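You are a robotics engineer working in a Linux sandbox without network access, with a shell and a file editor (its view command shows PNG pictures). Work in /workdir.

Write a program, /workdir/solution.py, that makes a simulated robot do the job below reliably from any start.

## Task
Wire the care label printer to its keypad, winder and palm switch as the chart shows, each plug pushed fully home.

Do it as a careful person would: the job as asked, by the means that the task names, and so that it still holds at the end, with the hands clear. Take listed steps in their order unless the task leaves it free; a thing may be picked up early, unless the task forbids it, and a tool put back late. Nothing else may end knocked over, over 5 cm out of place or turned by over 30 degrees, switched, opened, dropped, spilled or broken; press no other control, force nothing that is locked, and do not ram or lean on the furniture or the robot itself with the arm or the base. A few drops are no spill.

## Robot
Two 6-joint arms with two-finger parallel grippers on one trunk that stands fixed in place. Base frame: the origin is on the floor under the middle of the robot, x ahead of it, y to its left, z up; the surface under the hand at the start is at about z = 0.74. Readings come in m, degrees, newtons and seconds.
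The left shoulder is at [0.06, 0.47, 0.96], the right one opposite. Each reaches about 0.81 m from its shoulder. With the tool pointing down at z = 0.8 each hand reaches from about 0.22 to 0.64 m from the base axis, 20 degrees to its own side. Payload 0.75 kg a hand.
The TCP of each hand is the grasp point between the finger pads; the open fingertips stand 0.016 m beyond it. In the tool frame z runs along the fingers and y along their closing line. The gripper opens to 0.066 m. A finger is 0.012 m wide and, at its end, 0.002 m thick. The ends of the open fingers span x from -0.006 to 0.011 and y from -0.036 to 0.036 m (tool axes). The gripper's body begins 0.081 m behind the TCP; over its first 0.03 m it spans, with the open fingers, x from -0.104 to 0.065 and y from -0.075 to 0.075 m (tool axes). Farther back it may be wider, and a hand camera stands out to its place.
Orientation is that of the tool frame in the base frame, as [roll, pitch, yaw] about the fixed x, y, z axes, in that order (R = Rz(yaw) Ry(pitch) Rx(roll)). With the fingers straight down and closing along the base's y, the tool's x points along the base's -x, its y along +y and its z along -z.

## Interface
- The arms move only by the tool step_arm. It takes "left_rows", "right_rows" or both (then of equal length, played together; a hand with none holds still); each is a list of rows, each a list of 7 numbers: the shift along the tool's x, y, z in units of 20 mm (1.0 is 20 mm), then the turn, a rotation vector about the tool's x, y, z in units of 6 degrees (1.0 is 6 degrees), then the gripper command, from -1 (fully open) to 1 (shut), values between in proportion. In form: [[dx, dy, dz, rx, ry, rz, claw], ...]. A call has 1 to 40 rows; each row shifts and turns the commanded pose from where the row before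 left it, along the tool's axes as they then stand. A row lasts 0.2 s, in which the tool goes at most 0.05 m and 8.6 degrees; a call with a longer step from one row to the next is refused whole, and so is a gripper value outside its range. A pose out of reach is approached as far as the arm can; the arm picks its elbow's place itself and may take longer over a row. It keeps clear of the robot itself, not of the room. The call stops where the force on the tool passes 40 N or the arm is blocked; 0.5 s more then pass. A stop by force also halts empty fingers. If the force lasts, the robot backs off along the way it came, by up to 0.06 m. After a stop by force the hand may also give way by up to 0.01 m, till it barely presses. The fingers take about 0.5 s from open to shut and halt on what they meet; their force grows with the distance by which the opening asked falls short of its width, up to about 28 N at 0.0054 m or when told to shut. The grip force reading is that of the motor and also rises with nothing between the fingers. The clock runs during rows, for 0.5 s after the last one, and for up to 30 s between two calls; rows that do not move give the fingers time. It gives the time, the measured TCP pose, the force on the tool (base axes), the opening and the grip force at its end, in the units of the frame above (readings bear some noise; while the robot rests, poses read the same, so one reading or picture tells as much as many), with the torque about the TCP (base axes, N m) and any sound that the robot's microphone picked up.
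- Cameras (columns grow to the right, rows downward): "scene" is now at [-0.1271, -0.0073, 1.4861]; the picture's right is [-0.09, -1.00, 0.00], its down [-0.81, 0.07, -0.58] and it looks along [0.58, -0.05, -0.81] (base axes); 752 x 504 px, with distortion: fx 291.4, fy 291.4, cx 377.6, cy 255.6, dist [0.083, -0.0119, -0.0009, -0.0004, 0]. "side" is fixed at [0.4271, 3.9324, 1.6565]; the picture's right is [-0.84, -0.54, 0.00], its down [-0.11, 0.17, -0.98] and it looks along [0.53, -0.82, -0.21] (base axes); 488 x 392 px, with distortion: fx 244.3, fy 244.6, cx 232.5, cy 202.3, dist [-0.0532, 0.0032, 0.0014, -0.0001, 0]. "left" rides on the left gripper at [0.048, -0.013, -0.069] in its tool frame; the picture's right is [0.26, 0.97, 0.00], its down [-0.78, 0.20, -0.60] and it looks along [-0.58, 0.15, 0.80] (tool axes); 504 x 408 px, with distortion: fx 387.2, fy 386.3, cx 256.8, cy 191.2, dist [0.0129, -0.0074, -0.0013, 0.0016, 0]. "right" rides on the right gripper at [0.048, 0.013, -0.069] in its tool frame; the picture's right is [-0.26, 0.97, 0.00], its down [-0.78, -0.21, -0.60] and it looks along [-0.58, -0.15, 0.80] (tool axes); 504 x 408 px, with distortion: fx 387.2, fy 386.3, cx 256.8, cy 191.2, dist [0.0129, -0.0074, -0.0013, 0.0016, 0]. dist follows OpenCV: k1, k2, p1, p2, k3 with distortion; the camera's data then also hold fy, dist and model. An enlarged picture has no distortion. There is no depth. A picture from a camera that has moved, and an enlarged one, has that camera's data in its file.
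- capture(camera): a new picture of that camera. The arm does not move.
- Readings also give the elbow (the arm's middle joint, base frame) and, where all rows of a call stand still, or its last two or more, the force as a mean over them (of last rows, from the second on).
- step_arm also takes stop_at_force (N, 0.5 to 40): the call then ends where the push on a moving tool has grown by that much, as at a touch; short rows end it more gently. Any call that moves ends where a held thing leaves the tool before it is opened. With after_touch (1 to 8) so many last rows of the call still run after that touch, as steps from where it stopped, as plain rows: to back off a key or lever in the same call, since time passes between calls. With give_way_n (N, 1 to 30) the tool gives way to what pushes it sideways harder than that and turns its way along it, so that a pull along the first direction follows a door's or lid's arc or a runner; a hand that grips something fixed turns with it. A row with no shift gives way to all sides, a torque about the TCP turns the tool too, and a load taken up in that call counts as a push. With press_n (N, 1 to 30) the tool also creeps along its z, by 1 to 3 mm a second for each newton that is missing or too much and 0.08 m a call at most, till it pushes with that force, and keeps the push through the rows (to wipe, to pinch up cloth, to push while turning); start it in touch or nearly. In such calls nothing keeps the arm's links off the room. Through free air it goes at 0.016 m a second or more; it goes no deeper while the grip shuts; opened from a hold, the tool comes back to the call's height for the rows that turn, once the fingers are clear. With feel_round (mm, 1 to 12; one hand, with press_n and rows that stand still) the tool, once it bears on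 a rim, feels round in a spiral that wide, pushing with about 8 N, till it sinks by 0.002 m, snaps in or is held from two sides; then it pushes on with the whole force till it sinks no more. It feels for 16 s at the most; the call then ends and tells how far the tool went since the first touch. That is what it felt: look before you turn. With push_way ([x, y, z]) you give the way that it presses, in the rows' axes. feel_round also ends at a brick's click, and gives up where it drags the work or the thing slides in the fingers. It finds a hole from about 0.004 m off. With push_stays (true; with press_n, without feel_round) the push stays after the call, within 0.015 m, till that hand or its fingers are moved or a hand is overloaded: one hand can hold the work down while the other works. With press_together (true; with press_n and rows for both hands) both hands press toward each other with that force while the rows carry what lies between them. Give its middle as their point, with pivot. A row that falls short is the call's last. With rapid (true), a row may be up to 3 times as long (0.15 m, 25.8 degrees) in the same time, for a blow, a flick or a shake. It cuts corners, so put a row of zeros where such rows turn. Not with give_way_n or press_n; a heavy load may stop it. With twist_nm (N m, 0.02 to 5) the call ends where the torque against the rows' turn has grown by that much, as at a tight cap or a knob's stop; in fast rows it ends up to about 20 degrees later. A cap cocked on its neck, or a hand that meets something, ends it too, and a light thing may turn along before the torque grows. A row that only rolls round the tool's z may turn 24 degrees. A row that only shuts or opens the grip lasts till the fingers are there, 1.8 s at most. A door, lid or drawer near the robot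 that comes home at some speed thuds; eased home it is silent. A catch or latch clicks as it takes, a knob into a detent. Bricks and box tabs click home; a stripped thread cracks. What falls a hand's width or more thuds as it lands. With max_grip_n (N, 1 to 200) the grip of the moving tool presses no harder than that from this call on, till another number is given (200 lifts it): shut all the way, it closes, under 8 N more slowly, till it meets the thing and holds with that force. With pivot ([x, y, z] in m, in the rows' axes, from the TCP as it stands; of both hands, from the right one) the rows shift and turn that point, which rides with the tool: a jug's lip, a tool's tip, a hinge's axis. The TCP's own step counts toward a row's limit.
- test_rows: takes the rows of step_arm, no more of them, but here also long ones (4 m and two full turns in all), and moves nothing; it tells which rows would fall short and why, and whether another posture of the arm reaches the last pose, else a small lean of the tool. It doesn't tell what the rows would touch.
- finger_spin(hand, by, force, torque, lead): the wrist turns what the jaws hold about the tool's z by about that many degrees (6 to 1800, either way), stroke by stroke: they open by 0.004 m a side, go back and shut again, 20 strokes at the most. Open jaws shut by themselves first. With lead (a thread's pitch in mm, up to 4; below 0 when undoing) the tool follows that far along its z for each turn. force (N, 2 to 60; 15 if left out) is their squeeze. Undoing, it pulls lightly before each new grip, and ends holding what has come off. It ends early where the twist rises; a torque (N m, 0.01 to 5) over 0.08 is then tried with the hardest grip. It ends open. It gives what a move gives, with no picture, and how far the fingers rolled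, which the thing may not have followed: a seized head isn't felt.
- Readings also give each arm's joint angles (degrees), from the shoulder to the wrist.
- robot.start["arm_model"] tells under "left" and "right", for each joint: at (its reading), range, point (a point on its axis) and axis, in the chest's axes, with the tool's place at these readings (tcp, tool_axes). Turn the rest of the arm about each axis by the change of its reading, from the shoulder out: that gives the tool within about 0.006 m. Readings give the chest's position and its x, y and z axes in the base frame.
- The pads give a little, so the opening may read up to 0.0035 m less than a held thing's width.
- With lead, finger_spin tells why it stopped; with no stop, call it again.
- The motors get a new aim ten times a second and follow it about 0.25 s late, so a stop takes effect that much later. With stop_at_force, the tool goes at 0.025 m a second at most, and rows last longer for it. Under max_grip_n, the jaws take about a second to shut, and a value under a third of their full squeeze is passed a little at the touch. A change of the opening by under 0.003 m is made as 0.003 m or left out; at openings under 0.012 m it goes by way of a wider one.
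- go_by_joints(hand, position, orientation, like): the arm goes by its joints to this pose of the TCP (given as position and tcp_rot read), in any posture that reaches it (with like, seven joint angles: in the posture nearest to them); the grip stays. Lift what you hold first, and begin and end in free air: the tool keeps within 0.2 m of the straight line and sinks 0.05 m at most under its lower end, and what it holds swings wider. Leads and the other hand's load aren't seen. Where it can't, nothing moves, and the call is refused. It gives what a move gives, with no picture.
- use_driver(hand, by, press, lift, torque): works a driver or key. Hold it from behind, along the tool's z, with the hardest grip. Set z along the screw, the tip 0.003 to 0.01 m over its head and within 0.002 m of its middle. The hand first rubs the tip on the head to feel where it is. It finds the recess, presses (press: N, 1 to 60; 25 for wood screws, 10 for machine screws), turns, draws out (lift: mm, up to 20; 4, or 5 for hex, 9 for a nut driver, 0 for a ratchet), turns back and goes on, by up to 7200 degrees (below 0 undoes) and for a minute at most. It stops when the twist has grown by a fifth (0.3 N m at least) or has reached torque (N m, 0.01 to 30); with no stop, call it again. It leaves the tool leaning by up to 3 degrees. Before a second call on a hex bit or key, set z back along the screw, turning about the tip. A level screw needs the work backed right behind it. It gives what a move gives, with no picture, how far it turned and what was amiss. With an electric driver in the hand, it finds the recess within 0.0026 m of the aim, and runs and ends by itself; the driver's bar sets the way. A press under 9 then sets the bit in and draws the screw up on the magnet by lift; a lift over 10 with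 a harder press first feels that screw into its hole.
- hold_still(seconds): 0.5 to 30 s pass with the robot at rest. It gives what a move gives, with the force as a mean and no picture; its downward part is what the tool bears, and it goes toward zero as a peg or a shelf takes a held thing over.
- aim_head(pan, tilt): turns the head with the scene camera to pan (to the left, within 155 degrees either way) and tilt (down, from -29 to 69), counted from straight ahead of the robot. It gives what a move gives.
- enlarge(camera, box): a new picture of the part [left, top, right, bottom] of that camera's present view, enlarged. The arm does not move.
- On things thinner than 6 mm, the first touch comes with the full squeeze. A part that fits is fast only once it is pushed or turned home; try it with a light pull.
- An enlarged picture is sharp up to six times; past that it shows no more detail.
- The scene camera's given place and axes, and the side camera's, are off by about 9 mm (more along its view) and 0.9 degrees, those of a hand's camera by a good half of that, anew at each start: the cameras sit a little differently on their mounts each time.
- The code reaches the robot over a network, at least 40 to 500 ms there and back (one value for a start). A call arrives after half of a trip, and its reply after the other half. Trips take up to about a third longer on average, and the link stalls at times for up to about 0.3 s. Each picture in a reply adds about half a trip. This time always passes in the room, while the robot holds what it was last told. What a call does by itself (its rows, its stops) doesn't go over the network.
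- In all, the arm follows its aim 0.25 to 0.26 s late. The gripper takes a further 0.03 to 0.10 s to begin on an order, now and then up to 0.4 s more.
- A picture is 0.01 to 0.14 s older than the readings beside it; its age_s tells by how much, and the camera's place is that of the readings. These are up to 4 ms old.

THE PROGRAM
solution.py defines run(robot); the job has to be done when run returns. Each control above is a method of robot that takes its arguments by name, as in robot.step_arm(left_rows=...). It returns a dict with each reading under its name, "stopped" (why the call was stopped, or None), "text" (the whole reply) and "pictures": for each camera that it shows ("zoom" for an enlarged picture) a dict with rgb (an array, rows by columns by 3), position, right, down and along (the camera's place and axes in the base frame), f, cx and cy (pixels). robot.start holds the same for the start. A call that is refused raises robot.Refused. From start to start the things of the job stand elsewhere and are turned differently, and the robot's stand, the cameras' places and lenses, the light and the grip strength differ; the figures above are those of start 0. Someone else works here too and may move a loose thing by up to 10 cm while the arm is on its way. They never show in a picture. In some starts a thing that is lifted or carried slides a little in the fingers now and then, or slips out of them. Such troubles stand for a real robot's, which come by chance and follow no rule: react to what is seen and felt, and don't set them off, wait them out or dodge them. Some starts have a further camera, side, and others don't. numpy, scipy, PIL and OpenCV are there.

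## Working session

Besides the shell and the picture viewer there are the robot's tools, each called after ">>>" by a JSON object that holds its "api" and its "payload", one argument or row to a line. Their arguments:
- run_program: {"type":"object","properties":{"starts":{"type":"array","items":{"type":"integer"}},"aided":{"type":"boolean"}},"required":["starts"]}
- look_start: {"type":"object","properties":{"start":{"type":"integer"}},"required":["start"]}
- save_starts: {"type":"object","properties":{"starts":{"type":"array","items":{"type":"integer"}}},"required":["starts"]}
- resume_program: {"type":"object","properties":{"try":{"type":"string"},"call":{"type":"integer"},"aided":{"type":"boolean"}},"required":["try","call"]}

Start 0 reads:
time: 0.0
left_position: [0.2881, -0.005, 1.0407]
left_tcp_rot: [179.1, -0.5, 179.7]
left_ft_force: [-0.2, 0.0, 0.4]
left_wrist_torque: [-0.03, -0.01, 0.02]
left_finger_gap: 0.066
left_grasp_force: 0.0
left_joint angles: [64.3, 42.9, 0.0, 27.4, 0.1, 110.8, 64.0]
left_elbow: [0.1668, 0.2468, 1.1389]
right_position: [0.3613, -0.408, 1.1319]
right_tcp_rot: [-179.7, -0.7, -179.9]
right_ft_force: [0.1, 0.6, 0.3]
right_wrist_torque: [0.03, 0.02, 0.0]
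right_finger_gap: 0.066
right_grasp_force: 0.1
right_joint angles: [11.7, -7.9, 0.0, 85.2, -0.2, 103.5, 11.6]
right_elbow: [0.077, -0.466, 1.265]
chest position: [0.0, -0.0001, 0.9598]
chest axes: [[1.0, -0.0002, 0.0], [0.0002, 1.0, 0.0], [0.0, 0.0, 1.0]]
head pan, tilt: [-5.2, 54.3]
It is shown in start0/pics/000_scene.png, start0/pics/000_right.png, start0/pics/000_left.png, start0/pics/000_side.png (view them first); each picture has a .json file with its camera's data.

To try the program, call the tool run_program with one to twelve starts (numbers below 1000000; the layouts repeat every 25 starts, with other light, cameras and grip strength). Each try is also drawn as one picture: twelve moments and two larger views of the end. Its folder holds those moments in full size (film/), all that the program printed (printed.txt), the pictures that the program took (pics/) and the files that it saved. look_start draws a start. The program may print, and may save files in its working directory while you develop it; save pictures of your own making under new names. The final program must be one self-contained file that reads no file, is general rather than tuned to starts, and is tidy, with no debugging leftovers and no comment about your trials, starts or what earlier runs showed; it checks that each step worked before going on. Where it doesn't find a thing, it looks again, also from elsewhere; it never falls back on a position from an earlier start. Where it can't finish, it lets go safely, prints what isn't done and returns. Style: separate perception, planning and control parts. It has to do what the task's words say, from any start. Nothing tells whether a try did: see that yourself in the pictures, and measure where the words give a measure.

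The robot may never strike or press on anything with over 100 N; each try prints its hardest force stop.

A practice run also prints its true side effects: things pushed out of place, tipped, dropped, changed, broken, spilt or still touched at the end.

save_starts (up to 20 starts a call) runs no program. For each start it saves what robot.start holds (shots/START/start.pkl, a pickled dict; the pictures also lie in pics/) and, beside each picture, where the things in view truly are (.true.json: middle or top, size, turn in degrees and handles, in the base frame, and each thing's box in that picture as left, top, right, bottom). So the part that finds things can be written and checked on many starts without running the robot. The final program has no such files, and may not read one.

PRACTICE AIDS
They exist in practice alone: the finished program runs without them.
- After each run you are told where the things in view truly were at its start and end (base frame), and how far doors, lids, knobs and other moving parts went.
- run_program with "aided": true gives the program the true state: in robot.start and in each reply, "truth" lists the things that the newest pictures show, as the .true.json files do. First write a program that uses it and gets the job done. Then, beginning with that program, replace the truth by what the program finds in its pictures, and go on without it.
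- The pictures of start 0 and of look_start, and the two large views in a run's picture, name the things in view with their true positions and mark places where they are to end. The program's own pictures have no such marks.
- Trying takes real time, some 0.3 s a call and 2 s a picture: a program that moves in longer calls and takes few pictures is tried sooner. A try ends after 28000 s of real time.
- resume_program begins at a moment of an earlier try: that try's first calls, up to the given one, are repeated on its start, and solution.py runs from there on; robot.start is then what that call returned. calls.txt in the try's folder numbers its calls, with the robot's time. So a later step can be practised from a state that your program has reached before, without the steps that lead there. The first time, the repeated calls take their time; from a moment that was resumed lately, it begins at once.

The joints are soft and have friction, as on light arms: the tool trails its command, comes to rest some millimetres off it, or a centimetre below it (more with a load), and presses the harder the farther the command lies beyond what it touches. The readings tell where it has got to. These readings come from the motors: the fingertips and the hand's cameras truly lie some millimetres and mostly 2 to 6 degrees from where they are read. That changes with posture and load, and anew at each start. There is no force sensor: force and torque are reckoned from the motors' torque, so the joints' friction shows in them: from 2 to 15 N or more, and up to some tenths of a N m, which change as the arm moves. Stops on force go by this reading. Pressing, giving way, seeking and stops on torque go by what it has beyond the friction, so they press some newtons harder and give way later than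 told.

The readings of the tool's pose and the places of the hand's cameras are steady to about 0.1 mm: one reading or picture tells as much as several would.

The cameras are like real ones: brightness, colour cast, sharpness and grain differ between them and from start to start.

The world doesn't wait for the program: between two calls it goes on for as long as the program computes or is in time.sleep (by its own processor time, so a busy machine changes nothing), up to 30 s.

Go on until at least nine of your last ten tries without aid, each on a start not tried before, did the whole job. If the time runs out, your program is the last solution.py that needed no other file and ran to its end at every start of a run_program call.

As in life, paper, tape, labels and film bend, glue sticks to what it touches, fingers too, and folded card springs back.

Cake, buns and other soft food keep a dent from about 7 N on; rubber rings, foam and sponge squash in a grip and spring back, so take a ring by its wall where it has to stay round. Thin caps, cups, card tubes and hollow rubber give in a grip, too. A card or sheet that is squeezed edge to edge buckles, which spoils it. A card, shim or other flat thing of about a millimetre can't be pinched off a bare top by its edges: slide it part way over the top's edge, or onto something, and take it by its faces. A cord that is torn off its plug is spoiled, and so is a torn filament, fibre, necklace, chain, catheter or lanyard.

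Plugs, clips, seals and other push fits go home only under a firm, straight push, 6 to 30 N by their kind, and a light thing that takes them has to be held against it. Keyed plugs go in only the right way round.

```bash
cd /workdir; ls -laR . | head -50; cat start0/pics/*.json | head -200; nproc; python3 -V; pip list 2>/dev/null
```

```text
.:
total 16
drwxr-xr-x  4 agent agent 4096 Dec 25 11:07 .
drwxr-xr-x 22 root  root  4096 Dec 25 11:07 ..
drwxr-xr-x  2 agent agent 4096 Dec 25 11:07 pics
drwxr-xr-x  3 agent agent 4096 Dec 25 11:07 start0

./pics:
total 8
drwxr-xr-x 2 agent agent 4096 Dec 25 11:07 .
drwxr-xr-x 4 agent agent 4096 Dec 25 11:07 ..

./start0:
total 12
drwxr-xr-x 3 agent agent 4096 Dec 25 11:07 .
drwxr-xr-x 4 agent agent 4096 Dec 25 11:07 ..
drwxr-xr-x 2 agent agent 4096 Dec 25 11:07 pics

./start0/pics:
total 1336
drwxr-xr-x 2 agent agent   4096 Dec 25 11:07 .
drwxr-xr-x 3 agent agent   4096 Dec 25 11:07 ..
-rw-r--r-- 1 agent agent    277 Jan  1  1970 000_left.json
-rw-r--r-- 1 agent agent 249625 Jan  1  1970 000_left.png
-rw-r--r-- 1 agent agent    279 Jan  1  1970 000_right.json
-rw-r--r-- 1 agent agent 251745 Jan  1  1970 000_right.png
-rw-r--r-- 1 agent agent    280 Jan  1  1970 000_scene.json
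-rw-r--r-- 1 agent agent 515178 Jan  1  1970 000_scene.png
-rw-r--r-- 1 agent agent    278 Jan  1  1970 000_side.json
-rw-r--r-- 1 agent agent 323477 Jan  1  1970 000_side.png
{"position": [0.2404, -0.0173, 1.1107], "right": [-0.2491, 0.9683, 0.0189], "down": [0.7822, 0.1897, 0.5934], "along": [0.571, 0.1626, -0.8047], "f": 387.2, "cx": 256.8, "cy": 191.2, "fy": 386.3, "dist": [0.0129, -0.0074, -0.0013, 0.0016, 0], "model": "radial", "age_s": 0.039}{"position": [0.314, -0.3947, 1.2033], "right": [0.2558, 0.9667, -0.0072], "down": [0.7829, -0.2028, 0.5881], "along": [0.5672, -0.1561, -0.8087], "f": 387.2, "cx": 256.8, "cy": 191.2, "fy": 386.3, "dist": [0.0129, -0.0074, -0.0013, 0.0016, 0], "model": "radial", "age_s": 0.047}{"position": [-0.1271, -0.0073, 1.4861], "right": [-0.0912, -0.9958, 0.0], "down": [-0.8087, 0.0741, -0.5836], "along": [0.5811, -0.0532, -0.8121], "f": 291.4, "cx": 377.6, "cy": 255.6, "fy": 291.4, "dist": [0.083, -0.0119, -0.0009, -0.0004, 0], "model": "radial", "age_s": 0.027}{"position": [0.4271, 3.9324, 1.6565], "right": [-0.8431, -0.5378, 0.0], "down": [-0.1114, 0.1746, -0.9783], "along": [0.5261, -0.8248, -0.2071], "f": 244.3, "cx": 232.5, "cy": 202.3, "fy": 244.6, "dist": [-0.0532, 0.0032, 0.0014, -0.0001, 0], "model": "radial", "age_s": 0.098}2
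Python 3.13.15
```

View /workdir/start0/pics/000_scene.png

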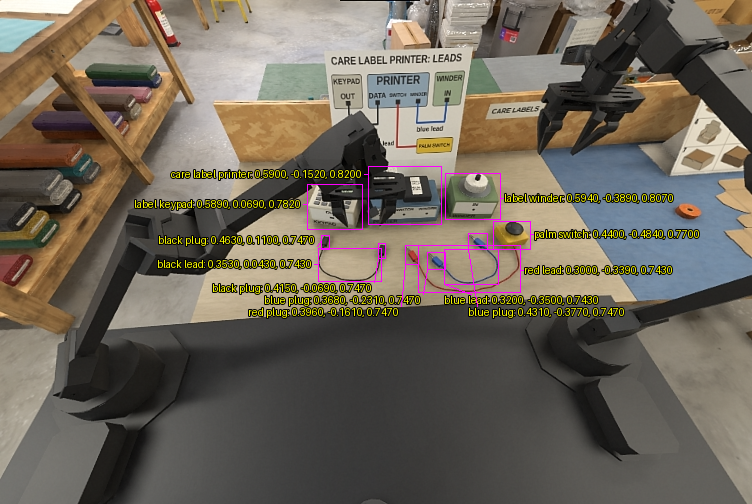

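View /workdir/start0/pics/000_right.png

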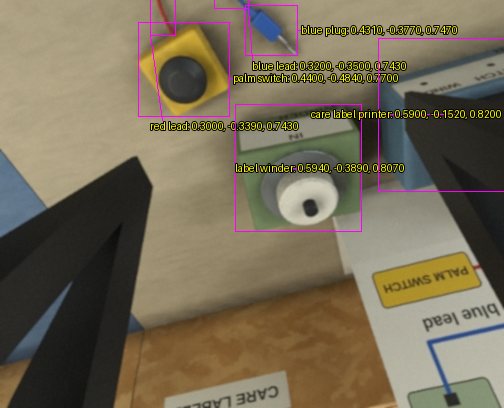

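View /workdir/start0/pics/000_left.png

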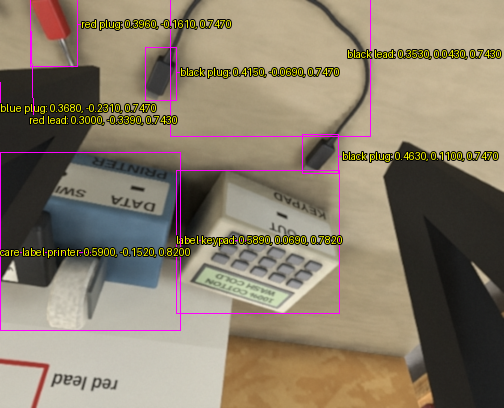

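View /workdir/start0/pics/000_side.png

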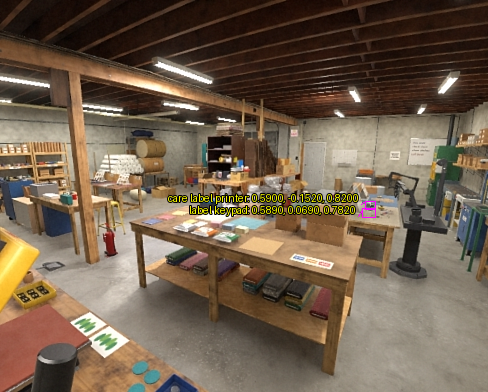

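>>> {"api": "save_starts", "payload": {
  "starts": [0,1,2,3,4,5,6,7,8,9,10,11,12]
}}

```text
shots/0: start.pkl, pics/000_scene.true.json, pics/000_right.true.json, pics/000_left.true.json, pics/000_side.true.json
shots/1: start.pkl, pics/000_scene.true.json, pics/000_right.true.json, pics/000_left.true.json, pics/000_side.true.json
shots/2: start.pkl, pics/000_scene.true.json, pics/000_right.true.json, pics/000_left.true.json, pics/000_side.true.json
shots/3: start.pkl, pics/000_scene.true.json, pics/000_right.true.json, pics/000_left.true.json, pics/000_side.true.json
shots/4: start.pkl, pics/000_scene.true.json, pics/000_right.true.json, pics/000_left.true.json, pics/000_side.true.json
shots/5: start.pkl, pics/000_scene.true.json, pics/000_right.true.json, pics/000_left.true.json, pics/000_side.true.json
shots/6: start.pkl, pics/000_scene.true.json, pics/000_right.true.json, pics/000_left.true.json, pics/000_side.true.json
shots/7: start.pkl, pics/000_scene.true.json, pics/000_right.true.json, pics/000_left.true.json, pics/000_side.true.json
shots/8: start.pkl, pics/000_scene.true.json, pics/000_right.true.json, pics/000_left.true.json, pics/000_side.true.json
shots/9: start.pkl, pics/000_scene.true.json, pics/000_right.true.json, pics/000_left.true.json, pics/000_side.true.json
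shots/10: start.pkl, pics/000_scene.true.json, pics/000_right.true.json, pics/000_left.true.json, pics/000_side.true.json
shots/11: start.pkl, pics/000_scene.true.json, pics/000_right.true.json, pics/000_left.true.json, pics/000_side.true.json
shots/12: start.pkl, pics/000_scene.true.json, pics/000_right.true.json, pics/000_left.true.json, pics/000_side.true.json
```

```bash
cd /workdir; python3 -c "
import numpy, scipy, cv2, PIL
print(numpy.__version__, scipy.__version__, cv2.__version__, PIL.__version__)
"; free -g; df -h .; which gcc g++ cc; python3 -c "import matplotlib" ; python3 -c "import torch"; python3 -c "import sklearn"
```

```text
2.3.5 1.16.1 4.12.0 12.3.0
               total        used        free      shared  buff/cache   available
Mem:               3           0           3           0           0           3
Swap:              0           0           0
Filesystem      Size  Used Avail Use% Mounted on
/dev/vda        252G  1.4G   80G   2% /which: no gcc in (/usr/local/sbin:/usr/local/bin:/usr/sbin:/usr/bin:/sbin:/bin)
which: no g++ in (/usr/local/sbin:/usr/local/bin:/usr/sbin:/usr/bin:/sbin:/bin)
which: no cc in (/usr/local/sbin:/usr/local/bin:/usr/sbin:/usr/bin:/sbin:/bin)
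Traceback (most recent call last):
  File "<string>", line 1, in <module>
    import matplotlib
ModuleNotFoundError: No module named 'matplotlib'
Traceback (most recent call last):
  File "<string>", line 1, in <module>
    import torch
ModuleNotFoundError: No module named 'torch'
Traceback (most recent call last):
  File "<string>", line 1, in <module>
    import sklearn
ModuleNotFoundError: No module named 'sklearn'
```

```bash
cd /workdir; ls -R shots/0; cat shots/0/pics/000_scene.true.json; echo; python3 -c "
import pickle
s=pickle.load(open('shots/0/start.pkl','rb'))
for k,v in s.items():
    if k=='pictures':
        for c,p in v.items(): print(c,{a:(b.shape if hasattr(b,'shape') and a=='rgb' else b) for a,b in p.items()})
    else: print(k,repr(v))
"
```

```text
shots/0:
pics
start.pkl

shots/0/pics:
000_left.json
000_left.png
000_left.true.json
000_right.json
000_right.png
000_right.true.json
000_scene.json
000_scene.png
000_scene.true.json
000_side.json
000_side.png
000_side.true.json
{"time_s": 0.0, "things": [{"name": "black lead", "centre": [0.353, 0.043, 0.743], "corners": [[0.438, 0.116, 0.747], [0.364, 0.119, 0.742], [0.322, -0.024, 0.742], [0.39, -0.062, 0.747]], "top_z": 0.747, "box": [318, 248, 381, 281]}, {"name": "black plug", "centre": [0.463, 0.11, 0.747], "size": [0.018, 0.015, 0.055], "yaw": -105.0, "tilt": 90, "foot_top_z": [0.74, 0.755], "box": [321, 235, 329, 249]}, {"name": "black plug", "centre": [0.415, -0.069, 0.747], "size": [0.018, 0.015, 0.055], "yaw": -105.0, "tilt": 90, "foot_top_z": [0.74, 0.755], "box": [378, 243, 385, 258]}, {"name": "blue lead", "centre": [0.32, -0.35, 0.743], "corners": [[0.399, -0.397, 0.747], [0.337, -0.251, 0.747], [0.288, -0.294, 0.742], [0.334, -0.413, 0.742]], "top_z": 0.747, "box": [444, 249, 498, 284]},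 {"name": "blue plug", "centre": [0.368, -0.231, 0.747], "size": [0.018, 0.015, 0.076], "yaw": -57.0, "tilt": 90, "foot_top_z": [0.74, 0.755], "box": [427, 252, 445, 269]}, {"name": "blue plug", "centre": [0.431, -0.377, 0.747], "size": [0.018, 0.015, 0.076], "yaw": -57.0, "tilt": 90, "foot_top_z": [0.74, 0.755], "box": [468, 233, 487, 249]}, {"name": "red lead", "centre": [0.3, -0.339, 0.743], "corners": [[0.401, -0.481, 0.752], [0.361, -0.174, 0.747], [0.28, -0.213, 0.742], [0.327, -0.474, 0.742]], "top_z": 0.752, "box": [418, 245, 520, 292]}, {"name": "red plug", "centre": [0.396, -0.161, 0.747], "size": [0.018, 0.015, 0.076], "yaw": -69.0, "tilt": 90, "foot_top_z": [0.74, 0.755], "box": [405, 245, 418, 264]}, {"name": "palm switch", "centre": [0.44, -0.484, 0.77], "size": [0.075, 0.075, 0.06], "yaw": -79.0, "tilt": 0, "foot_top_z": [0.74, 0.8], "box": [493, 221, 530, 249]}, {"name": "label keypad", "centre": [0.589, 0.069, 0.782], "size": [0.15, 0.12, 0.085], "yaw": -105.0, "tilt": 0, "foot_top_z": [0.74, 0.825], "box": [307, 184, 362, 229]}, {"name": "label winder", "centre": [0.594, -0.389, 0.807], "size": [0.14, 0.12, 0.135], "yaw": -96.0, "tilt": 0, "foot_top_z": [0.74, 0.875], "box": [445, 173, 500, 219]}, {"name": "care label printer", "centre": [0.59, -0.152, 0.82], "size": [0.23, 0.12, 0.161], "yaw": -91.0, "tilt": 0, "foot_top_z": [0.74, 0.901], "box": [368, 166, 441, 224]}]}
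stopped None
text 'time: 0.0\nleft_position: [0.2881, -0.005, 1.0407]\nleft_tcp_rot: [179.1, -0.5, 179.7]\nleft_ft_force: [-0.2, 0.0, 0.4]\nleft_wrist_torque: [-0.03, -0.01, 0.02]\nleft_finger_gap: 0.066\nleft_grasp_force: 0.0\nleft_joint angles: [64.3, 42.9, 0.0, 27.4, 0.1, 110.8, 64.0]\nleft_elbow: [0.1668, 0.2468, 1.1389]\nright_position: [0.3613, -0.408, 1.1319]\nright_tcp_rot: [-179.7, -0.7, -179.9]\nright_ft_force: [0.1, 0.6, 0.3]\nright_wrist_torque: [0.03, 0.02, 0.0]\nright_finger_gap: 0.066\nright_grasp_force: 0.1\nright_joint angles: [11.7, -7.9, 0.0, 85.2, -0.2, 103.5, 11.6]\nright_elbow: [0.077, -0.466, 1.265]\nchest position: [0.0, -0.0001, 0.9598]\nchest axes: [[1.0, -0.0002, 0.0], [0.0002, 1.0, 0.0], [0.0, 0.0, 1.0]]\nhead pan, tilt: [-5.2, 54.3]'
time 0.0
left_position [0.2881, -0.005, 1.0407]
left_tcp_rot [179.1, -0.5, 179.7]
left_ft_force [-0.2, 0.0, 0.4]
left_wrist_torque [-0.03, -0.01, 0.02]
left_finger_gap 0.066
left_grasp_force 0.0
left_joint angles [64.3, 42.9, 0.0, 27.4, 0.1, 110.8, 64.0]
left_elbow [0.1668, 0.2468, 1.1389]
right_position [0.3613, -0.408, 1.1319]
right_tcp_rot [-179.7, -0.7, -179.9]
right_ft_force [0.1, 0.6, 0.3]
right_wrist_torque [0.03, 0.02, 0.0]
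right_finger_gap 0.066
right_grasp_force 0.1
right_joint angles [11.7, -7.9, 0.0, 85.2, -0.2, 103.5, 11.6]
right_elbow [0.077, -0.466, 1.265]
chest position [0.0, -0.0001, 0.9598]
chest axes [[1.0, -0.0002, 0.0], [0.0002, 1.0, 0.0], [0.0, 0.0, 1.0]]
head pan, tilt [-5.2, 54.3]
scene {'position': array([-0.1271, -0.0073,  1.4861]), 'right': array([-0.0912, -0.9958,  0.    ]), 'down': array([-0.8087,  0.0741, -0.5836]), 'along': array([ 0.5811, -0.0532, -0.8121]), 'f': 291.4, 'cx': 377.6, 'cy': 255.6, 'fy': 291.4, 'dist': array([ 0.083 , -0.0119, -0.0009, -0.0004,  0.    ]), 'model': 'radial', 'age_s': 0.027, 'rgb': (504, 752, 3)}
right {'position': array([ 0.314 , -0.3947,  1.2033]), 'right': array([ 0.2558,  0.9667, -0.0072]), 'down': array([ 0.7829, -0.2028,  0.5881]), 'along': array([ 0.5672, -0.1561, -0.8087]), 'f': 387.2, 'cx': 256.8, 'cy': 191.2, 'fy': 386.3, 'dist': array([ 0.0129, -0.0074, -0.0013,  0.0016,  0.    ]), 'model': 'radial', 'age_s': 0.047, 'rgb': (408, 504, 3)}
left {'position': array([ 0.2404, -0.0173,  1.1107]), 'right': array([-0.2491,  0.9683,  0.0189]), 'down': array([0.7822, 0.1897, 0.5934]), 'along': array([ 0.571 ,  0.1626, -0.8047]), 'f': 387.2, 'cx': 256.8, 'cy': 191.2, 'fy': 386.3, 'dist': array([ 0.0129, -0.0074, -0.0013,  0.0016,  0.    ]), 'model': 'radial', 'age_s': 0.039, 'rgb': (408, 504, 3)}
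side {'position': array([0.4271, 3.9324, 1.6565]), 'right': array([-0.8431, -0.5378,  0.    ]), 'down': array([-0.1114,  0.1746, -0.9783]), 'along': array([ 0.5261, -0.8248, -0.2071]), 'f': 244.3, 'cx': 232.5, 'cy': 202.3, 'fy': 244.6, 'dist': array([-0.0532,  0.0032,  0.0014, -0.0001,  0.    ]), 'model': 'radial', 'age_s': 0.098, 'rgb': (392, 488, 3)}
arm_model {'left': {'at': [64.32, 42.87, 0.0, 27.45, 0.07, 110.75, 63.99], 'range': [[-175.0, 175.0], [-104.0, 70.0], [0.0, 0.0], [2.0, 178.0], [-175.0, 175.0], [-105.0, 126.0], [-175.0, 175.0]], 'point': [[0.06, 0.47, -0.048], [0.06, 0.47, 0.0], [0.06, 0.47, 0.0], [0.1673, 0.2467, 0.1794], [0.2489, 0.077, 0.2467], [0.2897, -0.0078, 0.2804], [0.2888, -0.0061, 0.1757]], 'axis': [[0.0, 0.0, -1.0], [0.9013, 0.4333, 0.0], [0.0, 0.0, 0.0], [0.9013, 0.4333, 0.0], [-0.408, 0.8486, -0.3368], [0.9014, 0.4329, -0.0012], [0.0091, -0.0162, 0.9998]], 'slides': [False, False, False, False, False, False, False], 'tcp': [0.288, -0.0046, 0.0807], 'tool_axes': [[-1.0, 0.0054, 0.0084], [0.0055, 0.9999, 0.0162], [-0.0083, 0.0162, -0.9998]]}, 'right': {'at': [11.74, -7.91, 0.0, 85.15, -0.16, 103.53, 11.57], 'range': [[-175.0, 175.0], [-104.0, 70.0], [0.0, 0.0], [2.0, 178.0], [-175.0, 175.0], [-105.0, 126.0], [-175.0, 175.0]], 'point': [[0.06, -0.47, -0.048], [0.06, -0.47, 0.0], [0.06, -0.47, 0.0], [0.0773, -0.4664, 0.3053], [0.2683, -0.4267, 0.3495], [0.3638, -0.4069, 0.3716], [0.3625, -0.4074, 0.2669]], 'axis': [[0.0, 0.0, 1.0], [-0.2034, 0.9791, 0.0], [0.0, 0.0, 0.0], [-0.2034, 0.9791, 0.0], [0.9549, 0.1984, 0.2208], [-0.2028, 0.9792, -0.0027], [-0.0127, -0.0054, -0.9999]], 'slides': [False, False, False, False, False, False, False], 'tcp': [0.3614, -0.4079, 0.1719], 'tool_axes': [[-0.9999, -0.0015, 0.0119], [-0.0016, 1.0, -0.0053], [-0.0119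, -0.0054, -0.9999]]}}
```

>>> {"api": "save_starts", "payload": {
  "starts": [13,14]
}}

```text
shots/13: start.pkl, pics/000_scene.true.json, pics/000_right.true.json, pics/000_left.true.json, pics/000_side.true.json
shots/14: start.pkl, pics/000_scene.true.json, pics/000_right.true.json, pics/000_left.true.json, pics/000_side.true.json
```

```bash
cd /workdir; mkdir -p dev v; cat > dev/m.py <<'E'
import pickle,cv2,numpy as np,json,sys
ims=[]
for s in range(12):
    st=pickle.load(open(f'shots/{s}/start.pkl','rb'))
    im=st['pictures']['scene']['rgb']
    t=json.load(open(f'shots/{s}/pics/000_scene.true.json'))
    b=np.array([x['box'] for x in t['things']])
    cx=(b[:,0].min()+b[:,2].max())//2; cy=(b[:,1].min()+b[:,3].max())//2
    x0=max(0,cx-160);y0=max(0,cy-190)
    c=im[y0:y0+270,x0:x0+320]
    c=cv2.resize(c,(640,540),interpolation=cv2.INTER_CUBIC)
    cv2.putText(c,str(s),(5,25),0,1,(255,0,255),2)
    ims.append(c)
for k in range(2):
    m=np.vstack([np.hstack(ims[k*6+r*3:k*6+r*3+3]) for r in range(2)])
    cv2.imwrite(f'v/m{k}.png',m[...,::-1])
E
python3 dev/m.py
```

```text
(no output)
```

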